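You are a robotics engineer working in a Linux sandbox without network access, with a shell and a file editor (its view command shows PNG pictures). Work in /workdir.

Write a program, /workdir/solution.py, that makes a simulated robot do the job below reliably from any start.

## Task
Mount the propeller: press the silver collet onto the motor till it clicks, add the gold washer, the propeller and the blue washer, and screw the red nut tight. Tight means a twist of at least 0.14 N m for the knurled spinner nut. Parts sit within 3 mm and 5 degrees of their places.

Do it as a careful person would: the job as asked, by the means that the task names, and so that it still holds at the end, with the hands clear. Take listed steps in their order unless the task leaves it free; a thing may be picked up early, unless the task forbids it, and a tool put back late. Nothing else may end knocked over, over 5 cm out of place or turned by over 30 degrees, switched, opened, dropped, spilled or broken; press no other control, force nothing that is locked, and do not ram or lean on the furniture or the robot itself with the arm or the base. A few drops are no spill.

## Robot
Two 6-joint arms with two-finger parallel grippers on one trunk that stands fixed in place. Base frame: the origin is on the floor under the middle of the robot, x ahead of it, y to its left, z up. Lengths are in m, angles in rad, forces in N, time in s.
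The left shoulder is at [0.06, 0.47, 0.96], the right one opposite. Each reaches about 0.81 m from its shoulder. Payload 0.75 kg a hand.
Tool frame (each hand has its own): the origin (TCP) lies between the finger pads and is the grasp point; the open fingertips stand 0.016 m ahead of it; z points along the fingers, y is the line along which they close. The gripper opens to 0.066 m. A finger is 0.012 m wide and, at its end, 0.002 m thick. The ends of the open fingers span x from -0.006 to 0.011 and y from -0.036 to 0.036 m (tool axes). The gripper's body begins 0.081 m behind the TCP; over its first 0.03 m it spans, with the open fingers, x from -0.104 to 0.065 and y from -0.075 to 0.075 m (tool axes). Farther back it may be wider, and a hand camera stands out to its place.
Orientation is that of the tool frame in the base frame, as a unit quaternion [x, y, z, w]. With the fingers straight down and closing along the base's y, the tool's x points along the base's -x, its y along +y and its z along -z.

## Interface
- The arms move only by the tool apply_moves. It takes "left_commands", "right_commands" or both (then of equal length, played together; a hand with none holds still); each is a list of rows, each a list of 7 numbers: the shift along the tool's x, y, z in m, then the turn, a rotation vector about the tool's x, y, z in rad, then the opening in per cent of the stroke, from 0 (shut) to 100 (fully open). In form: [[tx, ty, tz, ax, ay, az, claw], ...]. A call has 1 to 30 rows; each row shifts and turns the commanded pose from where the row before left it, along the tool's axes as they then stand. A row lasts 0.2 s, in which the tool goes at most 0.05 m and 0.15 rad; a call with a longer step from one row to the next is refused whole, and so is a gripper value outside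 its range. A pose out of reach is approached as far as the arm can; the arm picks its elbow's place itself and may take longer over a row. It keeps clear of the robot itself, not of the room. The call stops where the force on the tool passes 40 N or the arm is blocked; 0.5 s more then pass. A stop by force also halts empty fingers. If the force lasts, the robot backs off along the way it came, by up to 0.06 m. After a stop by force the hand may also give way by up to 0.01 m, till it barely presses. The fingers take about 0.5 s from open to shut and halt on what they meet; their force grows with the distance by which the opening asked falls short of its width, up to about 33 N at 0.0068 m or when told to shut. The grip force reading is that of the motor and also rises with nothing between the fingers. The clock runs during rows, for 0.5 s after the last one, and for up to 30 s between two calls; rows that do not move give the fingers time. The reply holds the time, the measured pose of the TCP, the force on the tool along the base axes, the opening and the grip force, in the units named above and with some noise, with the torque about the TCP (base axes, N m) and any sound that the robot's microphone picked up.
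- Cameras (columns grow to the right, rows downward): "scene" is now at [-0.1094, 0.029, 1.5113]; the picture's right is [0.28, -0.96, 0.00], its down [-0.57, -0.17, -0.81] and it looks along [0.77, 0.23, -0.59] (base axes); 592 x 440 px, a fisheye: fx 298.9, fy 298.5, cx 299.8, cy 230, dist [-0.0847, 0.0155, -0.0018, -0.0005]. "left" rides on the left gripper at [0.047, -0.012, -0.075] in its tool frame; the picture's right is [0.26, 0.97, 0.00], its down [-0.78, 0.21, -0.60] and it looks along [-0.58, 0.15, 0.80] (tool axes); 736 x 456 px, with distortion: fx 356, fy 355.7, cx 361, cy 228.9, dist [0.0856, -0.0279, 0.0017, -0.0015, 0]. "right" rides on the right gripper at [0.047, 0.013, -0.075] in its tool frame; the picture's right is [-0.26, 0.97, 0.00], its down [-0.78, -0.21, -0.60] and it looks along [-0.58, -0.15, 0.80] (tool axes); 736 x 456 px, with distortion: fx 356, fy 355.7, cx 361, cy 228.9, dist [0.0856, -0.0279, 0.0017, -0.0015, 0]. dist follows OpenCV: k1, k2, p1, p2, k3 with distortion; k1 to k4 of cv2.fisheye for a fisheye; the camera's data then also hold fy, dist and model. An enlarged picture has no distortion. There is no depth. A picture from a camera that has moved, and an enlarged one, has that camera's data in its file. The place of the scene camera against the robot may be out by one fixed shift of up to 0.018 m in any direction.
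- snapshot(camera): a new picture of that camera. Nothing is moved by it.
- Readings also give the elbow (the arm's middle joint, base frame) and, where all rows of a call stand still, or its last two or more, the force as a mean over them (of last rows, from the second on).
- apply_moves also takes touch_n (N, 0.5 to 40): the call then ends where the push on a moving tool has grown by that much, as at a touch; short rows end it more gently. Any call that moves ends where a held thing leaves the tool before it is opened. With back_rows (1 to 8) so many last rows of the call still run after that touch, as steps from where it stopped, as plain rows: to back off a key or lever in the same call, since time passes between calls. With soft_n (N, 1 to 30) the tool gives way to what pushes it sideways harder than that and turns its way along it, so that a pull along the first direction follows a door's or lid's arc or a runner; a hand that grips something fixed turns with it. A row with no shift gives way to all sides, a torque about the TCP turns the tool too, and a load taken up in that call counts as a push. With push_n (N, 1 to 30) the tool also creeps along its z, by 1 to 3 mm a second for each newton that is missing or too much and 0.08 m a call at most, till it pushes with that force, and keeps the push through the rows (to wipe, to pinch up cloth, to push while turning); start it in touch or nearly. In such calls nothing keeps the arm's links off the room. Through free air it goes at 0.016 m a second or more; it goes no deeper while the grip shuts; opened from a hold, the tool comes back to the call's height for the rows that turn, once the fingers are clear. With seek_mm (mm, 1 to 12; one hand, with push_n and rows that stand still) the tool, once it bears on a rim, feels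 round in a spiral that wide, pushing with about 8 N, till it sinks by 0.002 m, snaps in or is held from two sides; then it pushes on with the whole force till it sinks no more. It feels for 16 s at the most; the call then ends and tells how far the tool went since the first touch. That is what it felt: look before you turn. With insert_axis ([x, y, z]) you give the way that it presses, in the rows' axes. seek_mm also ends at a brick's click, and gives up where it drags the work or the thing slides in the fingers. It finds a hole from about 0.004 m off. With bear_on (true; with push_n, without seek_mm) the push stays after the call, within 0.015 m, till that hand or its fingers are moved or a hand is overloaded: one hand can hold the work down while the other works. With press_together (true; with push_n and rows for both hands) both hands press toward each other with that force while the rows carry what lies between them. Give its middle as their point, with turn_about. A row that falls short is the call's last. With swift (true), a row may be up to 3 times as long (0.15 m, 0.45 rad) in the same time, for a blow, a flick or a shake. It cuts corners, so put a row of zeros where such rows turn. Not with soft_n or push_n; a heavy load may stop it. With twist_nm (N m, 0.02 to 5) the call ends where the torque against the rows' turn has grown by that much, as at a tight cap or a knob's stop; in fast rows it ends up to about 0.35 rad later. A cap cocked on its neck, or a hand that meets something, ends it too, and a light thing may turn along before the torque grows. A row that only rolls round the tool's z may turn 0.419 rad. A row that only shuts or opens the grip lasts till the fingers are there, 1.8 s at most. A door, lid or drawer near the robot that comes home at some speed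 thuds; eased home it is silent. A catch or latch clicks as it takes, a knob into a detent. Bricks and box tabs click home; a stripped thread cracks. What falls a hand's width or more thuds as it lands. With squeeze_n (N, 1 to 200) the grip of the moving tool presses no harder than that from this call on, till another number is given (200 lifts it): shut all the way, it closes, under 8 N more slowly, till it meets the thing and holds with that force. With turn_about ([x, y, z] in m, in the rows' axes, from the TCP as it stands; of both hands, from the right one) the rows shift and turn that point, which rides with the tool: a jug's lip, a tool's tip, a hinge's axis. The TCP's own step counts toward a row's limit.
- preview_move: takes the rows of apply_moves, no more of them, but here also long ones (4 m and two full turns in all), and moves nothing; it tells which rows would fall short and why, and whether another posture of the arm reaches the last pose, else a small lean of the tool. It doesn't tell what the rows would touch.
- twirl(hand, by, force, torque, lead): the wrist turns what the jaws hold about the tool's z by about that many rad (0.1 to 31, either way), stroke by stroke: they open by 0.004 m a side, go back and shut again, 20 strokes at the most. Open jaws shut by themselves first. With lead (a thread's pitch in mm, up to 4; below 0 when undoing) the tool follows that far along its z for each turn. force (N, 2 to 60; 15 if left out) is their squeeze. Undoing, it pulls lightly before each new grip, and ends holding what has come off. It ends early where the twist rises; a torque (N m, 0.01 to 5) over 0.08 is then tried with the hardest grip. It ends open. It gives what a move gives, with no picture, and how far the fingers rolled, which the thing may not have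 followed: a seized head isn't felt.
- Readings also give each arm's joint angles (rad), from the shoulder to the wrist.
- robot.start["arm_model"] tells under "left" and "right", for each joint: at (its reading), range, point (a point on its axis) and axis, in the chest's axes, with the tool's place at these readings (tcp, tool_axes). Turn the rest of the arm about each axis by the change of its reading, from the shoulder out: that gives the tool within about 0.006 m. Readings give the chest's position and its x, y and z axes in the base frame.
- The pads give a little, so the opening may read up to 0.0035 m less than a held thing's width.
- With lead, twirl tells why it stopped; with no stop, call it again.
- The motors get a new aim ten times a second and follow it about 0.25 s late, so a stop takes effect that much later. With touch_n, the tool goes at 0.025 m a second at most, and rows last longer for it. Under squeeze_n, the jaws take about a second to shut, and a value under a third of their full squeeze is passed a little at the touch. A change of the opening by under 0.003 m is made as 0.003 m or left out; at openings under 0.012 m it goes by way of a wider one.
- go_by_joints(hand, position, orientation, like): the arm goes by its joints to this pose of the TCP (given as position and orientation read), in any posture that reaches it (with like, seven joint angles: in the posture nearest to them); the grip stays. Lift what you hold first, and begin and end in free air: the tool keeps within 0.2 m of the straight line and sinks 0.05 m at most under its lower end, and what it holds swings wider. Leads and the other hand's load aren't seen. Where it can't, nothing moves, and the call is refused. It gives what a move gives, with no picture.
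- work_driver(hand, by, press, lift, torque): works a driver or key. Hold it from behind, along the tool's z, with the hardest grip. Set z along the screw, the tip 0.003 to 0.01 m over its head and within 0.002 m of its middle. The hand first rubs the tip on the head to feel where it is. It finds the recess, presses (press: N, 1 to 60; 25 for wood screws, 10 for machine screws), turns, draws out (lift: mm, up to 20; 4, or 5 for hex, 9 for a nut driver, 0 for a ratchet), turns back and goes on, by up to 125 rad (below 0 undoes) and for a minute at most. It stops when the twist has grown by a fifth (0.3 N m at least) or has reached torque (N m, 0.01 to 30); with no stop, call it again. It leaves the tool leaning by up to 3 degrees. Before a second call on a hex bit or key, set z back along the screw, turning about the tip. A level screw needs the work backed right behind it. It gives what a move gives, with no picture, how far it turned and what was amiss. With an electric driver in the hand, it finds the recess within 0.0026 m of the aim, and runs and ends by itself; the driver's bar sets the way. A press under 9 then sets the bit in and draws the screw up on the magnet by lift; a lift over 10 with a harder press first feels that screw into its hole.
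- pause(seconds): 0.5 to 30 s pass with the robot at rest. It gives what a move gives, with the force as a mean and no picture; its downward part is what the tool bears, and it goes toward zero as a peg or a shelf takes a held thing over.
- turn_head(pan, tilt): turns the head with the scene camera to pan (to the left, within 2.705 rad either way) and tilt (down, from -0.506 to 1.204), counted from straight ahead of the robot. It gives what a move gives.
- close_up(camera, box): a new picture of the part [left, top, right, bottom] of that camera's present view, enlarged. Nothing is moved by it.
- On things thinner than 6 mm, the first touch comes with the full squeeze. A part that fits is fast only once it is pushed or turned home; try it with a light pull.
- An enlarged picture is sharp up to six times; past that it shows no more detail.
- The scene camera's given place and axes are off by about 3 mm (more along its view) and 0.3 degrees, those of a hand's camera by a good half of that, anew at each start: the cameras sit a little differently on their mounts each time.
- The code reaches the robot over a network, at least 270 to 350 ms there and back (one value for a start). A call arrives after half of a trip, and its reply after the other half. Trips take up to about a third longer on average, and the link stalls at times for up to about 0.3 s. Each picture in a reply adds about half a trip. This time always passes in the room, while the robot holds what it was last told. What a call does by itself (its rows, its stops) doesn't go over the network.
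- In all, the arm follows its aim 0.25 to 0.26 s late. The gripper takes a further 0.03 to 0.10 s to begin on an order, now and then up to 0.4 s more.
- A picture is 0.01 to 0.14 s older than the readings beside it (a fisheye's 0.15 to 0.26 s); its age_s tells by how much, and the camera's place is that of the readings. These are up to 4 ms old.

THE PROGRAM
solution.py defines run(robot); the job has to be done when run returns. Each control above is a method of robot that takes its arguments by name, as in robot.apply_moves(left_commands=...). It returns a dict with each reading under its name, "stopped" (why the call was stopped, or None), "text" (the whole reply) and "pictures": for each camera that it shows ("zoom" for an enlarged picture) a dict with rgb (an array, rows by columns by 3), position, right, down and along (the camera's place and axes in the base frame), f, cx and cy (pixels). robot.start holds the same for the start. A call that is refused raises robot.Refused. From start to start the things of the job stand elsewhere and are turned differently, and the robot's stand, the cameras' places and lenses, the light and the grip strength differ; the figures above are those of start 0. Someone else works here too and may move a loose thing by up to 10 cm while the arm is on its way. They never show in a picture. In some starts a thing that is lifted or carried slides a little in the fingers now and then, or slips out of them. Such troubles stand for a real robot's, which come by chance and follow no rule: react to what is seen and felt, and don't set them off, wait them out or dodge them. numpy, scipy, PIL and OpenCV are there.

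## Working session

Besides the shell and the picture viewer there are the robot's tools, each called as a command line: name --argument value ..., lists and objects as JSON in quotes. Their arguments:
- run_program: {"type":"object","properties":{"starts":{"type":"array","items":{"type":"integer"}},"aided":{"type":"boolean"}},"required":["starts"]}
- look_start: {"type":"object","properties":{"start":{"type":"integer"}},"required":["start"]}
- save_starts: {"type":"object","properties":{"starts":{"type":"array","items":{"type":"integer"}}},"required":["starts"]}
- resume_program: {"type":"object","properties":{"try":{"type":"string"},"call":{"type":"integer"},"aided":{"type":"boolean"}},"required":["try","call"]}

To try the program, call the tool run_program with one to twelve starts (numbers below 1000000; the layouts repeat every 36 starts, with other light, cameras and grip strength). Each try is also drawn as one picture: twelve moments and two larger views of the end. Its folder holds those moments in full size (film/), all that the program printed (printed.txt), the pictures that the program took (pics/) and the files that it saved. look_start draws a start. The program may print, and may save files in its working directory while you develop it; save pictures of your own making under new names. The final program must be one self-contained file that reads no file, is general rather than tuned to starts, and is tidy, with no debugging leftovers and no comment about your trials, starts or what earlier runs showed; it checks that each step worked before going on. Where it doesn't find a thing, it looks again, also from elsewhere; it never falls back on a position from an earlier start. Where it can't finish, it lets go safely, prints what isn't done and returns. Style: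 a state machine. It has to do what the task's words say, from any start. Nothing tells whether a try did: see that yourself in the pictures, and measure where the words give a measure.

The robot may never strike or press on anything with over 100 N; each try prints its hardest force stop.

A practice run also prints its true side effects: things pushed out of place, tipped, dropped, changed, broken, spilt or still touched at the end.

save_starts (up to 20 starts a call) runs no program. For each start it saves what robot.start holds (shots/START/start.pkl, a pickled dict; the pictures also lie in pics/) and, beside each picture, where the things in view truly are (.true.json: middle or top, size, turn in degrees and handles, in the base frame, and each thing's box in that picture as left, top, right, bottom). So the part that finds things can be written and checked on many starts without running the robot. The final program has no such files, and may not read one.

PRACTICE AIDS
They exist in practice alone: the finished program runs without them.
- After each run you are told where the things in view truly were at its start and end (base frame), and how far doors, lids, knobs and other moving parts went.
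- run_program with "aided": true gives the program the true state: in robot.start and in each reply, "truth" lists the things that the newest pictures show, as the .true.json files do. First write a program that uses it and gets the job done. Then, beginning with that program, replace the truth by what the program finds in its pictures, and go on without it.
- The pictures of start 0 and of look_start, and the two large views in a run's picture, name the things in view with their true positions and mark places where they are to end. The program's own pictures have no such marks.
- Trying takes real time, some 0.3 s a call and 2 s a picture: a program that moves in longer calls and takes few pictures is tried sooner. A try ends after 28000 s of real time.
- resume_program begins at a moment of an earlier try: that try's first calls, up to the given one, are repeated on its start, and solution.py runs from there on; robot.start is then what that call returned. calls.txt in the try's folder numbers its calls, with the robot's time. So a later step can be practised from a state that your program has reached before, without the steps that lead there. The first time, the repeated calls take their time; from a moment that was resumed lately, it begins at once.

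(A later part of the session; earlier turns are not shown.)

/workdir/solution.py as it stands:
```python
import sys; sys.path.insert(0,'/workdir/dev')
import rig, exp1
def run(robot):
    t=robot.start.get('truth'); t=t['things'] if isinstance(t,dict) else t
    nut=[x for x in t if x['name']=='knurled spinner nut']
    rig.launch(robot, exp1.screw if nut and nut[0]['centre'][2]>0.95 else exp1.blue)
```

```bash
cd /workdir/src; cat 55_arm.py 60_eyes.py 65_room.py; cat ../build.py
```

```text
# ---------------------------------------------------------------- moving an arm

FULL_OPENING = 66 * MM


def softness(angles):
    """Each joint's sag under gravity and its play from friction, at (a stack of) joint angles."""
    load = 0.72 * np.sin(angles[..., 1:2]) + 0.44 * np.sin(angles[..., 1:2] + angles[..., 2:3]) + 0.03
    sag = np.array([0, 0, -0.45, 0, 0, 0]) + load * np.array([0, -1.25, 0, 0, 0, 0])
    play = np.array([0.12, 0.15, 0.35, 0.1, 0.2, 0.08]) + np.abs(load) * np.array([0, 0.6, 0, 0, 0, 0])
    return sag * DEG, play * DEG


class Interrupted(Exception):
    """A move in free air did not get to its end."""


class Arm:
    """One arm: its readings, the joint angles that it is commanded to, and its moves.

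    A soft joint rests short of its command by its sag under gravity, and by its play against
    the way it came.  Moves add both to the command.
    """

    def __init__(self, robot, side):
        self.robot, self.side = robot, side
        start = robot.start
        self.outward = 1 if side == "left" else -1
        self.shoulder = np.array(start["chest position"]) + (0.06, 0.47 * self.outward, 0.0)
        mount = inverse(self.read_pose(start)) @ View.of(start["pictures"][side]).pose
        self.model = ArmModel(self.shoulder, mount)
        self.note(start)
        self.aim, self.aim_known = self.angles.copy(), False
        self.claw = 100.0
        self.home = solve(self.shoulder, frame((0.25, 0.58 * self.outward, 1.12)) @ spin(1, np.pi))

    def read_pose(self, reply):
        return frame(reply[self.side + "_position"],
                     Rotation.from_quat(reply[self.side + "_orientation"]).as_matrix())

    def note(self, reply):
        self.reply = reply
        self.angles = solve(self.shoulder, self.read_pose(reply))
        self.width = reply[self.side + "_gripper_width"]
        self.torque = np.array(reply[self.side + "_wrist_torque"])
        self.force = np.array(reply[self.side + "_ft_force"])

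    @property
    def pose(self):
        return self.model.tool(self.angles)

    @property
    def parked(self):
        return np.abs(self.angles - self.home).max() < 0.1

    def play(self, aims, **options):
        """Command the joints through these angles, one row each; tells why it stopped, if so."""
        for first in range(0, len(aims), 30):
            chunk = np.vstack([self.aim, aims[first:first + 30]])
            poses = forward(self.shoulder, chunk)
            steps = inverse(poses[:-1]) @ poses[1:]
            rows = np.c_[steps[:, :3, 3], rotvec(steps[:, :3, :3]), np.full(len(steps), self.claw)]
            self.note(self.robot.apply_moves(**{self.side + "_commands": rows.tolist()}, **options))
            self.aim = chunk[-1]
            if self.reply["stopped"]:
                self.aim, self.aim_known = self.angles.copy(), False
                return self.reply["stopped"]
        return None

    def regain(self):
        """Set the commanded pose outright, which ends any doubt about where it is."""
        self.aim = self.angles + softness(self.angles)[0]
        pose = forward(self.shoulder, self.aim)
        self.note(self.robot.go_by_joints(hand=self.side, position=pose[:3, 3].tolist(),
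                                          orientation=Rotation.from_matrix(pose[:3, :3]).as_quat().tolist()))
        self.aim_known = True

    def follow(self, path, dwell=1, afresh=False, opening=None, **options):
        """Take the joints through the angles of the path, making up for sag and play.

        Unless it starts afresh, a joint that goes on the way it came keeps the lead that it has.
        With an opening, the fingers go to that first.
        """
        path = np.vstack([self.angles, path])
        steps = np.diff(path, axis=0)
        way = np.sign(steps) * (np.abs(steps).sum(0) > 0.03 * DEG)
        way = np.vstack([way[:1], way])
        sag, play = softness(path)
        most = play[0] + 0.6 * DEG
        lead = np.clip(self.aim - self.angles - sag[0], -most, most) * (not afresh)
        aims = path + sag + np.where((way == 0) | (way * lead > play), lead, way * play)
        if opening is not None:
            self.claw = 100 * opening / FULL_OPENING
            aims = np.vstack([self.aim, aims])
        return self.play(np.vstack([aims, *[aims[-1]] * dwell]), **options)

    def rows_for(self, start, end, speed):
        """How many rows a move in joint space needs at this share of the top speed."""
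        poses = forward(self.shoulder, np.linspace(start, end, 13))
        steps = inverse(poses[:-1]) @ poses[1:]
        need = max(norm(steps[:, :3, 3]).max() / 0.045, norm(rotvec(steps[:, :3, :3])).max() / 0.14)
        return max(1, int(np.ceil(12 * need / speed)))

    def travel(self, waypoints):
        """Go briskly through the waypoints, straight in joint space."""
        if not self.aim_known:
            self.regain()
        path = []
        for start, end in zip([self.angles, *waypoints], waypoints):
            count = self.rows_for(start, end, 0.55) + 1
            t = np.arange(1, count + 1) / count
            share = t - 0.4 * np.sin(2 * np.pi * t) / (2 * np.pi)
            path.extend(start + share[:, None] * (end - start))
        stopped = self.follow(np.array(path), afresh=True)
        if stopped or np.abs(self.angles - path[-1]).max() > 5 * DEG:
            self.aim_known = False
            raise Interrupted(stopped or "the arm fell short")

    def line(self, target, step):
        """Joint angles along the straight line to the target pose."""
        start = self.pose
        change = difference(target, start)
        count = max(1, int(np.ceil(max(norm(change[:3]) / step, norm(change[3:]) / 0.05))))
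        return self.model.angles(np.array([nudged(start, change * k / count) for k in range(1, count + 1)]))

    def glide(self, target, step=6 * MM, **options):
        return self.follow(self.line(target, step), **options)

    def settle(self, target, sideways=0.5 * MM, upward=1.5 * MM, tries=8):
        """Creep to the target pose in small corrections; gives the sideways error that is left."""
        for _ in range(tries):
            pose = self.pose
            error = difference(target, pose)
            level = abs(error[2]) < upward
            if level and norm(error[:2]) < sideways and norm(error[3:]) < 1.2 * DEG:
                break
            error[2] *= not level
            moved = self.model.tool(self.angles + 1e-4 * np.eye(6))
            weights = 1 / np.r_[0.2 * MM, 0.2 * MM, 0.8 * MM, [0.5 * DEG] * 3]
            rows = np.array([difference(p, pose) for p in moved]).T / 1e-4 * weights[:, None]
            ease = np.array([0.5, 0.01 if level else 0.5, 0.5, 0.3, 0.3, 0.5]) * DEG
            step = np.linalg.solve(rows.T @ rows + np.diag(ease ** -2), rows.T @ (error * weights))
            if self.follow(self.angles + 0.8 * step[None], dwell=0):
                break
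        return norm(difference(target, self.pose)[:2])

    def grip(self, opening, **options):
        self.claw = 100 * opening / FULL_OPENING
        return self.play(self.aim[None], **options)


# ---------------------------------------------------------------- looking

class Eyes:
    """Takes pictures and gives them their true camera poses."""

    TILE = 98

    def __init__(self, robot):
        self.robot = robot
        robot.turn_head(pan=0.1, tilt=0.85)
        robot.pause(seconds=0.5)
        self.woods, self.corrections = {}, {"scene": np.eye(4)}
        self.wide = self.snapshot("scene")
        self.map = None

    def snapshot(self, camera):
        view = View.of(self.robot.snapshot(camera=camera)["pictures"][camera])
        view.wood = view.find_wood()
        if view.wood is None:
            view.wood = self.woods.get(camera, TYPICAL_WOOD)
        self.woods[camera] = view.wood
        return view

    def close_up(self, camera, wide, centre, size):
        size = np.array(size, float)
        low = np.clip(centre - size / 2, 0, np.array(wide.rgb.shape[1::-1]) - size)
        reply = self.robot.close_up(camera=camera, box=[*low.tolist(), *(low + size).tolist()])
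        view = View.of(reply["pictures"]["zoom"])
        view.pose, view.wood = self.corrections[camera] @ view.pose, self.woods[camera]
        return view

    def survey(self):
        """Map the bench anew with the head camera."""
        pixels = self.wide.project(grid([0.22, 0.45, 0.72], [-0.45, 0.05, 0.58], [BENCH_Z]))
        low, high = pixels.min(0) + self.TILE / 2, pixels.max(0) - self.TILE / 2
        centres = grid(np.linspace(low[0], high[0], 4), np.linspace(low[1], high[1], 2))
        tiles = [self.close_up("scene", self.wide, c, (self.TILE, self.TILE)) for c in centres]
        woods = [w for w in (tile.find_wood() for tile in tiles) if w is not None]
        if woods:
            self.woods["scene"] = np.median(woods, 0)
        for tile in tiles:
            tile.wood = self.woods["scene"]
        self.map = BenchMap(tiles)

    def correct_head(self, step):
        self.corrections["scene"] = nudged(self.map.camera, step) @ inverse(self.map.camera)
        for view in (self.wide, *self.map.tiles):
            view.pose = self.corrections["scene"] @ view.pose
        self.map = BenchMap(self.map.tiles)

    def from_head(self, point, arm=None):
        """An enlarged picture of the point; the given arm's hand may be in the way."""
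        view = self.close_up("scene", self.wide, self.wide.project(point), (self.TILE, self.TILE))
        view.hand = arm and (arm.pose, arm.width)
        return view

    def around_hand(self, arm):
        """A picture of the hand camera.  If it shows enough bench, the arm's model learns from it."""
        view = self.snapshot(arm.side)
        read = view.pose
        arm.angles = solve(arm.shoulder, read @ inverse(arm.model.mount))
        view.pose = arm.model.camera(arm.angles)
        view.placed = bool(self.map.place(view, False) or self.map.place(view, True))
        if view.placed:
            arm.model.learn(arm.angles, view.pose)
        self.corrections[arm.side] = view.pose @ inverse(read)
        view.hand = (arm.pose, arm.width)
        return view

    def from_hand(self, arm, point, breadth=0.11):
        """An enlarged picture of the point, about so wide there."""
        wide = self.around_hand(arm)
        size = np.clip(breadth / wide.pixel_size(point), 150, 600)
        view = self.close_up(arm.side, wide, wide.project(point), (size, 0.62 * size))
        view.hand, view.placed = wide.hand, wide.placed
        return view


# ---------------------------------------------------------------- what is in the way

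def box(low, high, step):
    """Points on the top and the sides of a box whose corners are given in mm."""
    points = grid(*(np.linspace(a, b, int((b - a) / step) + 2) for a, b in zip(low, high)))
    return points[(points == high).any(1) | (points[:, :2] == low[:2]).any(1)] * MM


STAND = np.vstack([
    box((-42, -55, 8), (42, 55, 9), 7), box((-20, -20, 12), (20, 20, 60), 6),
    box((20, -20, 12), (38, 20, 50), 7), box((-6, -33, 12), (6, -22, 85), 6),
    box((-3, -41, 74), (3, -33, 80), 6), MOTOR.surface(6 * MM)[0],
    *(box((x - 8, y - 8, 49), (x + 8, y + 8, 56), 8) for x in (-22, 22) for y in (-22, 22))])
PEGS = grid([-27, 27], [-27, 27])
BLOCK = np.vstack([box((-52, -52, 9), (52, 52, 10), 7),
                   *(box((x - 3, y - 3, 12), (x + 3, y + 3, 25), 6) for x, y in PEGS)])
BLADES = np.array([(side * x, y * half, 6 + side * y * rise)
                   for x, half, rise in zip(range(16, 128, 5), np.interp(range(16, 128, 5), (16, 60, 126), (5, 12, 4)),
                                            np.interp(range(16, 128, 5), (16, 60, 126), (3, 4, 1)))
                   for side in (-1, 1) for y in (-1, 0, 1)]) * MM
# Further back on the bench stand other things: from so far behind the motor, up to so high.
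CLUTTER = ((0.13, 0.04), (0.2, 0.1), (0.28, 0.3))


def bulk(shape):
    """Points all over a part."""
    return np.vstack([shape.skin[0], BLADES]) if shape is PROPELLER else shape.skin[0]


def find_block(top, washer):
    """The peg block's pose, given that this washer sits on one of its pegs; else None."""
    poses = (frame((*washer[:2, 3], BENCH_Z)) @ spin(2, np.arange(0, 360, 2) * DEG)
             @ frame((*PEGS[0] * MM, 0)))
    edge = box((-1000, -1000, 0), (1000, 1000, 0), 200)
    edge = edge[np.abs(edge).max(1) == 1]
    dark = np.maximum(top.colour("grey"), top.colour("black"))
    inside, outside = ([look_up(top, dark, apply(pose, edge * half + 10 * MM * UP), np.zeros((1, 3))).mean()
                        for pose in poses] for half in (48 * MM, 60 * MM))
    scores = np.subtract(inside, outside)
    return poses[scores.argmax()] if scores.max() > 0.3 else None


class Room:
    """The things on the bench as points, and how well a hand keeps clear of them."""

    BODY_MARGIN = 5 * MM

    def __init__(self, motor, block, things):
        clouds = [apply(motor, STAND), *(apply(pose, bulk(shape)) for shape, pose in things)]
        if block is not None:
            clouds.append(apply(block, BLOCK))
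        self.points, self.motor = np.vstack(clouds), motor[:3, 3]

    def above_bench(self, tools, opening):
        """How far the hand, at each of these poses, stays above the bench and its clutter."""
        axes, origins = tools[..., :3, :3], tools[..., :3, 3:]
        tips = (axes @ (FINGERTIPS * (1, opening, 1)).T + origins)[..., 2, :] - BENCH_Z
        x, _, z = np.moveaxis(axes @ BODY_CORNERS.T + origins, -2, 0)
        body = z - BENCH_Z
        for behind, height in CLUTTER:
            body = np.minimum(body, np.maximum(self.motor[0] + behind - x, z - BENCH_Z - height))
        return np.minimum(tips.min(-1), body.min(-1) - self.BODY_MARGIN)

    def clearance(self, arm, angles, shut, opened, load=None):
        """The least gap round the arm, and round the points that it carries, at each posture."""
        tools = arm.model.tool(angles)
        elbows, wrists, _ = links(arm.shoulder, angles + arm.model.errors[:6])
        gaps = self.above_bench(tools, opened)
        for k, (tool, elbow, wrist) in enumerate(zip(tools, elbows, wrists)):
            local = in_frames(tool, self.points)
            high = self.points[self.points[:, 2] > min(wrist[2], elbow[2]) - 0.1] - wrist
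            along = np.clip(high @ (elbow - wrist) / FOREARM ** 2, 0, 1)
            gaps[k] = min(gaps[k], finger_gap(local, shut, opened).min(),
                          body_gap(local).min() - self.BODY_MARGIN,
                          norm(high - along[:, None] * (elbow - wrist)).min(initial=1) - 0.055)
            if load is not None:
                gaps[k] = min(gaps[k], cdist(local[::2], load).min(), apply(tool, load)[:, 2].min() - BENCH_Z)
        return gaps

    def route(self, arm, goal, load=None):
        """Waypoints to the goal, with the arm raised on the way as far as is needed."""
        ends = np.array([arm.angles, goal])
        wanted = np.minimum(self.clearance(arm, ends, 0, arm.width, load) - 2 * MM, 30 * MM)
        best = (-np.inf, None)
        for rise in (0.0, 0.12, 0.24, 0.36, 0.5, 0.65):
            heights = forward(arm.shoulder, ends)[:, 2, 3]
            rises = np.maximum(rise - (heights - heights.min()) / 0.5, 0)
            raised = ends - rises[:, None] * np.eye(6)[1]
            count = 2 * arm.rows_for(*raised, 1.0) + 2
            gaps = self.clearance(arm, np.linspace(*raised, count), 0, arm.width, load)
            needed = np.minimum(30 * MM, np.minimum(wanted[0] + 0.1 * np.linspace(0, 1, count) + rises[0],
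                                                    wanted[1] + 0.1 * np.linspace(1, 0, count) + rises[1]))
            waypoints = [*raised[rises > 0.01], goal]
            if (gaps >= needed).all():
                return waypoints
            best = max(best, (gaps.min(), waypoints), key=lambda entry: entry[0])
        return best[1]
import glob,sys
src=''.join(open(f).read() for f in sorted(glob.glob('/workdir/src/*.py')))
open('/workdir/dev/core.py','w').write(src)
if len(sys.argv)>1: open('/workdir/solution.py','w').write(src)
```

```bash
cd /workdir/src; cat 70_plan.py
```

```text
# ---------------------------------------------------------------- planning grasps

PINCH = np.array([3.0, 0.0, 10.5]) * MM
AROUND = spin(2, np.arange(0, 360, 10) * DEG)
LIFT = 40 * MM
RELAY_COST = 3.0


@dataclass(frozen=True)
class Grip:
    """The fingers pinch a part at this height on its axis, leaning from that axis by `lean`."""

    height: float
    lean: float
    width: float
    cost: float

    @property
    def opening(self):
        return self.width + 13 * MM

    @property
    def mounts(self):
        return abs(self.lean) < 57 * DEG and self.width > 10 * MM

    @property
    def pose(self):
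        """The tool's pose in the part's frame."""
        return frame(self.height * UP) @ spin(1, np.pi - self.lean) @ frame(-PINCH)


def grips(leans, *stations):
    return [Grip(height * MM, lean * DEG, width * MM, cost)
            for height, width, cost in stations for lean in leans]


STEEP, SIDELONG = range(-55, 56, 5), [side * lean for side in (-1, 1) for lean in range(60, 131, 10)]
GRIPS = {
    COLLET: grips(STEEP, (12, 12, 0)) + grips(SIDELONG, (11, 12, 0), (26, 7.7, 0.5)),
    GOLD: grips(STEEP, (8.5, 28, 0), (12, 28, 1)) + grips(SIDELONG, (6.5, 28, 0)),
    PROPELLER: grips(STEEP, (9, 22, 0)),
    BLUE: grips(STEEP, (4, 24, 0), (7, 24, 2)),
    NUT: grips(STEEP, (8.5, 30, 0), (12, 30, 1)) + grips(SIDELONG, (8, 30, 0)),
}


@dataclass
class Plan:
    cost: float
    arm: Arm = None
    grip: Grip = None
    grasp: np.ndarray = None
    relay: np.ndarray = None


def strain(arm, tools):
    """The cost of coming near the joints' limits at these poses; infinite beyond them."""
    room = arm.model.room(arm.model.angles(tools))
    return np.where(room > 0, 1.5 * np.maximum(1 - room / 0.3, 0) ** 2, np.inf)


def tightness(gap):
    """The cost of passing something so closely."""
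    return np.where(gap > -3 * MM, np.maximum(2 - gap / (3 * MM), 0) ** 2 + 10 * (gap < 0.5 * MM), np.inf)


def cheapest(costs, surcharge, limit=300):
    """The least of cost plus surcharge, and its index; surcharges are worked out only as needed."""
    best, choice = np.inf, None
    for flat in np.argsort(costs, axis=None)[:limit]:
        index = np.unravel_index(flat, costs.shape)
        if costs[index] >= best:
            break
        total = costs[index] + surcharge(*index)
        if total < best:
            best, choice = total, index
    return best, choice


def lies_down(pose):
    return abs(pose[2, 2]) < 0.5


def levelled(pose):
    """The same pose of a turned part, with its y axis level if it lies on its side."""
    if not lies_down(pose):
        return pose
    y = unit(np.cross(UP, pose[:3, 2]))
    return frame(pose[:3, 3], np.array([np.cross(y, pose[:3, 2]), y, pose[:3, 2]]).T)


def way_out(pose, room):
    """The shift that lifts a part clear: upward, and away from the motor if that is near."""
    away = (pose[:3, 3] - room.motor) * (1, 1, 0)
    return LIFT * unit(UP + 0.5 * unit(away) * (15 * MM < norm(away) < 65 * MM))


class Planner:
    """Chooses how one part gets from where it lies to its seat on the motor."""

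    def __init__(self, arms, shape, seat, rise, room, head):
        self.arms, self.shape, self.room, self.head = arms, shape, room, head
        self.seat, self.rise = seat, rise
        self.grips = GRIPS[shape]
        self.openings = np.array([grip.opening for grip in self.grips])
        self.own_costs = np.array([grip.cost for grip in self.grips])
        self.mount_costs = np.array([[self.mounting(arm, grip.pose).min() if grip.mounts else np.inf
                                      for grip in self.grips] for arm in arms])

    def mounting(self, arm, grasp):
        """The cost of seating the part with this grasp, for each way round the motor."""
        tools = self.seat @ AROUND @ grasp
        cost = (strain(arm, tools) + strain(arm, shifted(tools, self.rise * UP))) / 2
        if self.shape is NUT:
            cost = np.mean([np.minimum(np.roll(cost, k), 3) for k in range(1, 10)], 0) + cost / 2
        sight = self.seat[:3, 3] + FAR_SIGHT_LINE[:, 0] * unit(self.head - self.seat[:3, 3])
        hidden = body_gap(in_frames(tools, sight)).min(-1) < 8 * MM
        slant = angle_between((grasp @ arm.model.mount)[:3, 2], -UP)
        return cost + (slant / (60 * DEG)) ** 2 * (0.5 + hidden) + 0.3 * hidden

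    def grasps(self, pose):
        """The tool's poses in the part's frame, by grip and by turn about the part's axis."""
        if self.shape is PROPELLER or lies_down(pose):
            offsets = np.array([0, -10, 10, -25, 25] * 2)
            turns, costs = spin(2, (offsets + np.repeat([0, 180], 5)) * DEG), (offsets / 25) ** 2
        else:
            turns, costs = AROUND, np.zeros(len(AROUND))
        return turns @ np.array([grip.pose for grip in self.grips])[:, None], costs

    def holding(self, pose):
        """The cost of holding the part where it rests, by arm, grip and turn, were nothing near."""
        grasps, costs = self.grasps(pose)
        tools = pose @ grasps
        lifted = shifted(tools, way_out(pose, self.room))
        low = np.array([self.room.above_bench(t, opening) for t, opening in zip(tools, self.openings)])
        costs = costs + tightness(low) + self.own_costs[:, None]
        return np.array([costs + (strain(arm, tools) + strain(arm, lifted)) / 2 for arm in self.arms])

    def crowding(self, pose, arm, grip, grasp):
        """What things nearby add to that cost."""
        tool = pose @ grasp
        tools = shifted(tool, np.outer([0, 0.3, 1], way_out(pose, self.room)))
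        gap = self.room.clearance(arm, arm.model.angles(tools), grip.width, grip.opening).min()
        return tightness(gap) - tightness(self.room.above_bench(tool, grip.opening))

    def pick(self, pose, onward):
        """The best grasp of the resting part, given the cost of going on with each arm and grip."""
        grasps = self.grasps(pose)[0]
        cost, index = cheapest(self.holding(pose) + onward[..., None], lambda a, g, t: self.crowding(
            pose, self.arms[a], self.grips[g], grasps[g, t]))
        if index is None:
            return Plan(np.inf)
        return Plan(cost, self.arms[index[0]], self.grips[index[1]], grasps[index[1:]])

    def direct(self, pose):
        return self.pick(pose, self.mount_costs)

    def by_relay(self, pose, rests):
        """A plan that first moves the part to one of the resting poses."""
        if not rests:
            return Plan(np.inf)
        holds = [self.holding(rest).min(-1) for rest in rests]
        onward = np.array([hold + (hold + self.mount_costs).min() for hold in holds])
        plan = self.pick(pose, onward.min(0))
        if plan.arm is None:
            return plan
        a, g = self.arms.index(plan.arm), self.grips.index(plan.grip)
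        only = np.full(self.mount_costs.shape, np.inf)
        only[a, g] = 0
        cost, index = cheapest(onward[:, a, g], lambda r: self.pick(rests[r], only).cost
                               + self.direct(rests[r]).cost - onward[r, a, g], 15)
        if index is None:
            return Plan(np.inf)
        plan.cost += cost - onward[:, a, g].min()
        plan.relay = rests[index[0]] @ self.pick(rests[index[0]], only).grasp @ inverse(plan.grasp)
        return plan


def free_rests(top, room, shape):
    """Poses in which the part could be set down on bare bench, well away from everything."""
    spots = room.motor[:2] + grid(np.arange(-0.08, 0.07, 0.02), np.arange(-0.34, 0.35, 0.02))
    spots = np.c_[spots, np.full(len(spots), BENCH_Z)]
    bare = cv2.blur((top.colour("wood") > 0.2).astype(np.float32), (7, 7)) > 0.3
    space = cv2.distanceTransform(bare.astype(np.uint8), cv2.DIST_L2, 3) * MM
    gaps = np.minimum(look_up(top, space, spots, np.zeros((1, 3)))[0],
                      cdist(spots[:, :2], room.points[::3, :2]).min(1))
    away = norm(spots - room.motor)
    merit = np.minimum(gaps, 0.07) - 0.2 * np.abs(away - 0.2) - (away < 0.15) - (gaps < 0.035)
    resting = attitudes(shape)
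    resting = {PROPELLER: resting[::10], COLLET: [resting[0], *resting[1::2]],
               NUT: [resting[0], *resting[1::2]]}.get(shape, resting[:1])
    rests = []
    for _ in range(5):
        if merit.max() < -0.5:
            break
        spot = spots[merit.argmax()]
        merit[norm(spots - spot) < 0.06] = -1
        rests += [shifted(pose, spot) for pose in resting
                  if look_up(top, space, apply(pose, bulk(shape)), spot[None]).min() > 8 * MM]
    return rests


def viewpoint(arms, room, point, seen_from):
    """An arm and joint angles for a close look at the point, from another side than before."""
    leans = spin(1, np.pi - np.arange(-60, 21, 10) * DEG)
    tools, costs = [], []
    for arm in arms:
        ahead = apply(arm.model.mount, 0.19 * UP)
        tools.append(frame(point) @ AROUND[::2, None] @ leans @ frame(-ahead))
        towards = (tools[-1] @ arm.model.mount)[..., :3, 3] - point
        costs.append(strain(arm, tools[-1]) + (angle_between(towards, UP) / (35 * DEG)) ** 2
                     + np.maximum(2.5 - angle_between(towards, seen_from - point) / (20 * DEG), 0) ** 2
                     + 0.1 * np.abs(arm.model.angles(tools[-1]) - arm.angles).sum(-1) + 0.5 * arm.parked)

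    def obstruction(a, *index):
        arm, tool = arms[a], tools[a][index]
        sight = np.linspace(point, apply(tool, arm.model.mount[:3, 3]), 25)[4:]
        gap = room.clearance(arm, arm.model.angles(tool[None]), 0, FULL_OPENING)[0]
        return tightness(gap - 18 * MM) + max(3 - cdist(sight, room.points).min() / (7 * MM), 0) ** 2

    _, index = cheapest(np.array(costs), obstruction)
    if index is None:
        return None, None
    return arms[index[0]], arms[index[0]].model.angles(tools[index[0]][index[1:]])


@dataclass
class Stroke:
    """A turn of the nut: clockwise from `heading` by `sweep`, held in this grip."""

    arm: Arm
    grip: Grip
    heading: float
    sweep: float


def plan_stroke(arms, room, nut):
    """The longest easy stroke round the nut, with the hand as upright as it can be."""
    step = 5 * DEG
    headings = np.arange(72) * step
    best = (0.0, None)
    for arm, grip in itertools.product(arms, grips(range(-50, 51, 10), (8.5, 30, 0))):
        tools = nut @ spin(2, headings) @ grip.pose
        angles = arm.model.angles(tools)
        easy = np.minimum(arm.model.room(angles), arm.model.room(arm.model.angles(shifted(tools, 15 * MM * UP)))) > 0.12
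        easy &= np.abs(np.roll(angles, 1, 0) - angles).max(1) < 3 * step
        if easy.sum() * step < best[0]:
            continue
        easy[easy] = room.clearance(arm, angles[easy], grip.width, grip.opening) > 1 * MM
        runs = np.cumprod([np.roll(easy, k) for k in range(72)], 0).sum(0)
        sweep = (runs.max() - 1) * step
        merit = sweep * np.cos(grip.lean) * (0.9 if arm.parked else 1)
        if merit > best[0]:
            best = (merit, Stroke(arm, grip, headings[runs.argmax()], sweep))
    return best[1]
```

```bash
cd /workdir/src; cat 80_job.py
```

```text
# ---------------------------------------------------------------- the job

ORDER = (COLLET, GOLD, PROPELLER, BLUE, NUT)
BOSS_TOP, SHAFT_TIP = 102 * MM, 118 * MM
SEATS = dict(zip(ORDER, BOSS_TOP + np.array([0, 5, 18, 30, 35]) * MM))
STUD_TIP = BOSS_TOP + COLLET.height
HOVER = 12 * MM
# Tool poses for calibrating the left arm (x, y, z, lean, roll); mirrored for the right one.
CALIBRATION = ((0.33, 0.30, 1.07, 0.0, -0.5), (0.36, 0.08, 1.06, 0.3, 0.6),
               (0.43, -0.02, 1.07, 0.55, -0.9), (0.47, 0.22, 1.05, 0.5, -2.0))


class State(enum.Enum):
    CALIBRATE = enum.auto()
    SURVEY = enum.auto()
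    INSPECT = enum.auto()
    SWEEP = enum.auto()
    CHOOSE = enum.auto()
    PICK = enum.auto()
    SET_DOWN = enum.auto()
    ALIGN = enum.auto()
    SEAT = enum.auto()
    CHECK = enum.auto()
    SCREW = enum.auto()
    TIGHTEN = enum.auto()
    GIVE_UP = enum.auto()
    DONE = enum.auto()


class Job:
    """The state machine.  Each state is a method that returns the next state."""

    def __init__(self, robot):
        self.robot = robot
        self.arms = [Arm(robot, side) for side in ("left", "right")]
        self.eyes = Eyes(robot)
        self.motor = self.block = None
        self.loose, self.leads, self.mounted = {}, {}, {}
        self.part = self.plan = self.planner = self.grasp = None
        self.visits = collections.Counter()

    def run(self, state=State.CALIBRATE):
        while state is not State.DONE:
            self.visits[state, len(self.mounted)] += 1
            if self.visits[state, len(self.mounted)] > 12:
                state = State.GIVE_UP
            state = self.step(state)

    def step(self, state):
        try:
            return getattr(self, state.name.lower())()
        except (Interrupted, self.robot.Refused) as trouble:
            print(f"{state.name} was interrupted: {trouble}")
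            return State.GIVE_UP

    # ---- shared helpers

    @property
    def wanted(self):
        return [shape for shape in ORDER if shape not in self.mounted]

    @property
    def stack(self):
        return [(MOTOR, self.motor), *self.mounted.items()]

    def room(self, without=None):
        guessed = [(shape, leads[0][0]) for shape, leads in self.leads.items() if leads]
        things = [*self.mounted.items(), *self.loose.items(), *guessed]
        return Room(self.motor, self.block, [t for t in things if t[0] is not without])

    def on_motor(self, height):
        return shifted(self.motor, height * UP)

    def go(self, arm, angles, room=None, load=None):
        """Take the arm to these joint angles, once the other one is out of the way."""
        for other in self.arms:
            if other is not arm:
                self.park(other)
        arm.travel((room or self.room()).route(arm, angles, load))

    def park(self, arm):
        if not arm.parked:
            arm.travel(self.room().route(arm, arm.home) if self.motor is not None else [arm.home])

    def load(self):
        return apply(inverse(self.grasp), bulk(self.part))[::3]

    def held_pose(self):
        return self.plan.arm.pose @ inverse(self.grasp)

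    def holding(self):
        return abs(self.plan.arm.width - self.plan.grip.width + 1.5 * MM) < 4 * MM

    def work_area(self):
        spots = self.motor[:2, 3] + grid(np.arange(-0.2, 0.15, 2 * MM), np.arange(-0.42, 0.42, 2 * MM))
        return spots[norm(spots - self.motor[:2, 3]) > 26 * MM]

    def leads_in(self, top, views, shape, spots):
        """Poses at which the part may lie, the likeliest first, each with the views that show it."""
        fits = [fit(views, shape, pose, leeway((2, 2, 0.01), (4, 4, 5)), self.stack)
                for pose in search(top, shape, spots, 6 if shape is COLLET else 3)]
        fits.sort(key=lambda f: -f.score)
        return [(f.pose, views) for f in fits if f.score > 0.4 * fits[0].score]

    # ---- finding things

    def calibrate(self):
        for arm in self.arms:
            self.park(arm)
        self.eyes.survey()
        bench, shots = self.eyes.map, []
        for arm in self.arms:
            for x, y, z, lean, roll in CALIBRATION:
                position = np.array([x, y * arm.outward, z])
                heading = np.arctan2(*(position - arm.shoulder)[1::-1])
                arm.travel([solve(arm.shoulder, frame(position) @ spin(2, heading)
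                                  @ spin(1, np.pi - lean) @ spin(2, roll * arm.outward))])
                view = self.eyes.snapshot(arm.side)
                angles = solve(arm.shoulder, view.pose @ inverse(arm.model.mount))
                matches = bench.place(view, True)
                if matches:
                    shots.append((arm.model, angles, view.pose, matches[0], rays_to(bench.camera, matches[1])))
            self.park(arm)
        if any(sum(shot[0] is arm.model for shot in shots) < 2 for arm in self.arms):
            return State.CALIBRATE
        correction, poses = calibrate(bench.camera, [arm.model for arm in self.arms], shots)
        self.eyes.correct_head(correction)
        for (model, angles, *_), pose in zip(shots, poses):
            model.sightings.append((angles, pose))
        bench = self.eyes.map
        spots = grid(np.arange(0.26, 0.62, 2 * MM), np.arange(-0.32, 0.45, 2 * MM))
        fits = [fit(bench.tiles, MOTOR, pose, leeway((2, 2, 0.01), 0)) for pose in search(bench.top, MOTOR, spots, 2)]
        if not fits:
            return State.CALIBRATE
        self.motor = max(fits, key=lambda f: f.score).pose
        return self.take_stock()

    def survey(self):
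        for arm in self.arms:
            self.park(arm)
        self.eyes.survey()
        return self.take_stock()

    def take_stock(self):
        """Keep the parts that the new map shows unmoved, and search it for the others."""
        bench = self.eyes.map
        for shape in self.wanted:
            if shape in self.loose and self.is_there(bench.tiles, shape, self.loose[shape]):
                continue
            self.loose.pop(shape, None)
            self.leads[shape] = self.leads_in(bench.top, bench.tiles, shape, self.work_area())
        return State.INSPECT

    def is_there(self, views, shape, pose):
        found = fit(views, shape, pose, leeway(0.7, 1.5), self.stack)
        return found.support > 0.1 and found.colour > 0.2

    def inspect(self):
        """Look closely at each lead, until one of them turns out to be the part."""
        for shape in self.wanted:
            while shape not in self.loose and self.leads.get(shape):
                pose, views = self.leads[shape][0]
                middle = apply(pose, shape.middle)
                arm, angles = viewpoint(self.arms, self.room(shape), middle, views[0].eye)
                if arm:
                    self.go(arm, angles)
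                    found = triangulate(views, self.eyes.from_hand(arm, middle), shape, pose, self.stack)
                    if found.support > 0.1 and found.colour > 0.2:
                        self.loose[shape], self.leads[shape] = levelled(found.pose), []
                        if shape is BLUE and found.pose[2, 3] > BENCH_Z + 14 * MM:
                            self.block = find_block(self.eyes.map.top, found.pose)
                        continue
                self.leads[shape].pop(0)
        return State.CHOOSE if self.wanted[0] in self.loose else State.SWEEP

    def sweep(self):
        return State.GIVE_UP

    # ---- moving a part

    def planner_for(self, shape):
        tip = SHAFT_TIP if shape is COLLET else STUD_TIP
        return Planner(self.arms, shape, self.on_motor(SEATS[shape]), tip + HOVER - SEATS[shape],
                       self.room(shape), self.eyes.wide.eye)

    def nut_in_the_way(self):
        """Whether the nut lies on the propeller, or where the mounted blades will cover it."""
        if NUT not in self.loose:
            return False
        nut = apply(self.loose[NUT], NUT.skin[0])
        return (cdist(nut, apply(self.loose[PROPELLER], bulk(PROPELLER))).min() < 6 * MM
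                or norm(nut.mean(0) - self.motor[:3, 3]) < 0.1)

    def choose(self):
        self.part = self.wanted[0]
        clearing = self.part is PROPELLER and self.nut_in_the_way()
        if clearing:
            self.part = NUT
        self.planner, pose = self.planner_for(self.part), self.loose[self.part]
        self.plan = Plan(np.inf) if clearing else self.planner.direct(pose)
        if self.plan.cost > 2 * RELAY_COST:
            relayed = self.planner.by_relay(pose, free_rests(self.eyes.map.top, self.planner.room, self.part))
            self.plan = min(self.plan, relayed, key=lambda plan: plan.cost)
        return State.PICK if self.plan.arm else State.GIVE_UP

    def pick(self):
        arm, grip, shape, room = self.plan.arm, self.plan.grip, self.part, self.planner.room
        pose = self.loose[shape]
        out = way_out(pose, room)
        arm.claw = 100 * grip.opening / FULL_OPENING
        self.go(arm, arm.model.angles(shifted(pose @ self.plan.grasp, out)))
        view = self.eyes.from_hand(arm, apply(pose, shape.middle), 0.09)
        found = fit([view], shape, pose, leeway((1.5, 1.5, 0.7), 1.5), self.stack)
        if found.support < 0.1 or found.colour < 0.2:
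            del self.loose[shape]
            return State.SURVEY
        target = found.pose @ self.plan.grasp
        arm.glide(shifted(target, 0.35 * out))
        arm.settle(shifted(target, 0.35 * out), 1.2 * MM, 4 * MM)
        arm.glide(shifted(target, 1.0 * MM * UP), 4 * MM)
        arm.settle(target, 1.0 * MM, 1.0 * MM)
        self.grasp = inverse(found.pose) @ arm.pose
        arm.grip(0)
        del self.loose[shape]
        if self.holding():
            arm.glide(shifted(arm.pose, out))
        if not self.holding():
            return self.let_go(State.SURVEY)
        self.grasp = self.plan.grasp
        return State.ALIGN if self.plan.relay is None else State.SET_DOWN

    def let_go(self, then):
        """Open the fingers and draw them up and away."""
        arm = self.plan.arm
        arm.grip(self.plan.grip.opening)
        arm.glide(shifted(arm.pose, LIFT * UP), 8 * MM)
        arm.claw = 100.0
        return then

    def measure_grasp(self):
        """Look at the part in the fingers; tells whether it was seen there."""
        arm, shape = self.plan.arm, self.part
        views = [self.eyes.from_hand(arm, apply(self.held_pose(), shape.middle), 0.08),
                 self.eyes.from_head(apply(self.held_pose(), shape.middle), arm)]
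        spread = leeway((2.5, 0.8, 2.5), (1.5, 5, 1.5), arm.pose[:3, :3])
        found = fit(views, shape, self.held_pose(), spread, self.stack)
        self.grasp = inverse(found.pose) @ arm.pose
        return found.support > 0.1

    def set_down(self):
        arm, rest = self.plan.arm, self.plan.relay
        self.go(arm, arm.model.angles(shifted(rest @ self.grasp, LIFT * UP)), load=self.load())
        self.measure_grasp()
        arm.glide(shifted(rest @ self.grasp, 6 * MM * UP))
        arm.settle(shifted(rest @ self.grasp, 5 * MM * UP), 3 * MM, 3 * MM)
        arm.glide(shifted(rest @ self.grasp, -1.5 * MM * UP), 2 * MM)
        return self.let_go(State.SURVEY)

    # ---- putting it on the motor

    @property
    def tip(self):
        return SHAFT_TIP if self.part is COLLET else STUD_TIP

    def tool_for(self, height):
        """The tool's pose that holds the part upright on the motor's axis at this height."""
        heading = self.held_pose()[:3, 0]
        return self.on_motor(height) @ spin(2, np.arctan2(heading[1], heading[0])) @ self.grasp

    def height(self):
        return self.held_pose()[2, 3] - BENCH_Z

    def align(self):
        arm, room = self.plan.arm, self.room()
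        costs = self.planner.mounting(arm, self.grasp)
        if self.part is PROPELLER:
            for pose in self.loose.values():
                gaps = [norm((apply(self.motor @ turn, BLADES) - pose[:3, 3])[:, :2]).min() for turn in AROUND]
                costs = costs + np.maximum(3 - np.array(gaps) / 0.04, 0) ** 2
        tools = self.planner.seat @ AROUND @ self.grasp
        _, index = cheapest(costs, lambda k: tightness(10 * MM + room.clearance(
            arm, arm.model.angles(tools[k][None]), self.plan.grip.width, self.plan.grip.opening)[0]))
        hover = shifted(tools[index], (self.planner.rise + 10 * MM) * UP)
        self.go(arm, arm.model.angles(hover), room, self.load())
        arm.glide(shifted(hover, -10 * MM * UP))
        if not self.holding():
            return self.let_go(State.SURVEY)
        self.measure_grasp()
        return State.SEAT

    def seat(self):
        arm = self.plan.arm
        arm.glide(self.tool_for(self.tip + 5 * MM), 3 * MM)
        arm.settle(self.tool_for(self.tip + 4 * MM), 0.8 * MM)
        self.measure_grasp()
        arm.settle(self.tool_for(self.tip + 2.5 * MM))
        if self.part is NUT:
            return State.SCREW
        arm.glide(self.tool_for(self.tip - 6 * MM), 2 * MM)
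        if self.height() > self.tip - 3 * MM:
            arm.glide(self.tool_for(self.tip + HOVER))
            return State.SEAT
        seat = SEATS[self.part]
        if self.part is COLLET:
            arm.glide(self.tool_for(seat), 2 * MM)
            for depth in (4, 8, 12, 16, 20):
                arm.glide(self.tool_for(seat - depth * MM), 2 * MM, afresh=True)
                if "click" in arm.reply["text"]:
                    break
            arm.glide(arm.pose, afresh=True)
        else:
            arm.glide(self.tool_for(seat + (3 * MM if self.part is BLUE else -1.5 * MM)), 4 * MM)
        self.placed = self.held_pose()
        arm.grip(self.plan.grip.opening)
        arm.glide(shifted(arm.pose, (STUD_TIP - seat + HOVER) * UP), 6 * MM)
        arm.claw = 100.0
        return State.CHECK

    def check(self):
        shape = self.part
        heading = self.placed[:3, 0]
        expected = self.on_motor(SEATS[shape]) @ spin(2, np.arctan2(heading[1], heading[0]))
        self.mounted[shape] = expected
        self.park(self.plan.arm)
        view = self.eyes.from_head(apply(expected, shape.middle))
        found = fit([view], shape, expected, leeway((0.4, 0.4, 2), 1), self.stack[:-1])
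        return State.SURVEY

    def screw(self):
        return State.DONE

    def give_up(self):
        print("Not mounted:", ", ".join(shape.name for shape in self.wanted))
        return State.DONE


def run(robot):
    Job(robot).run()
```

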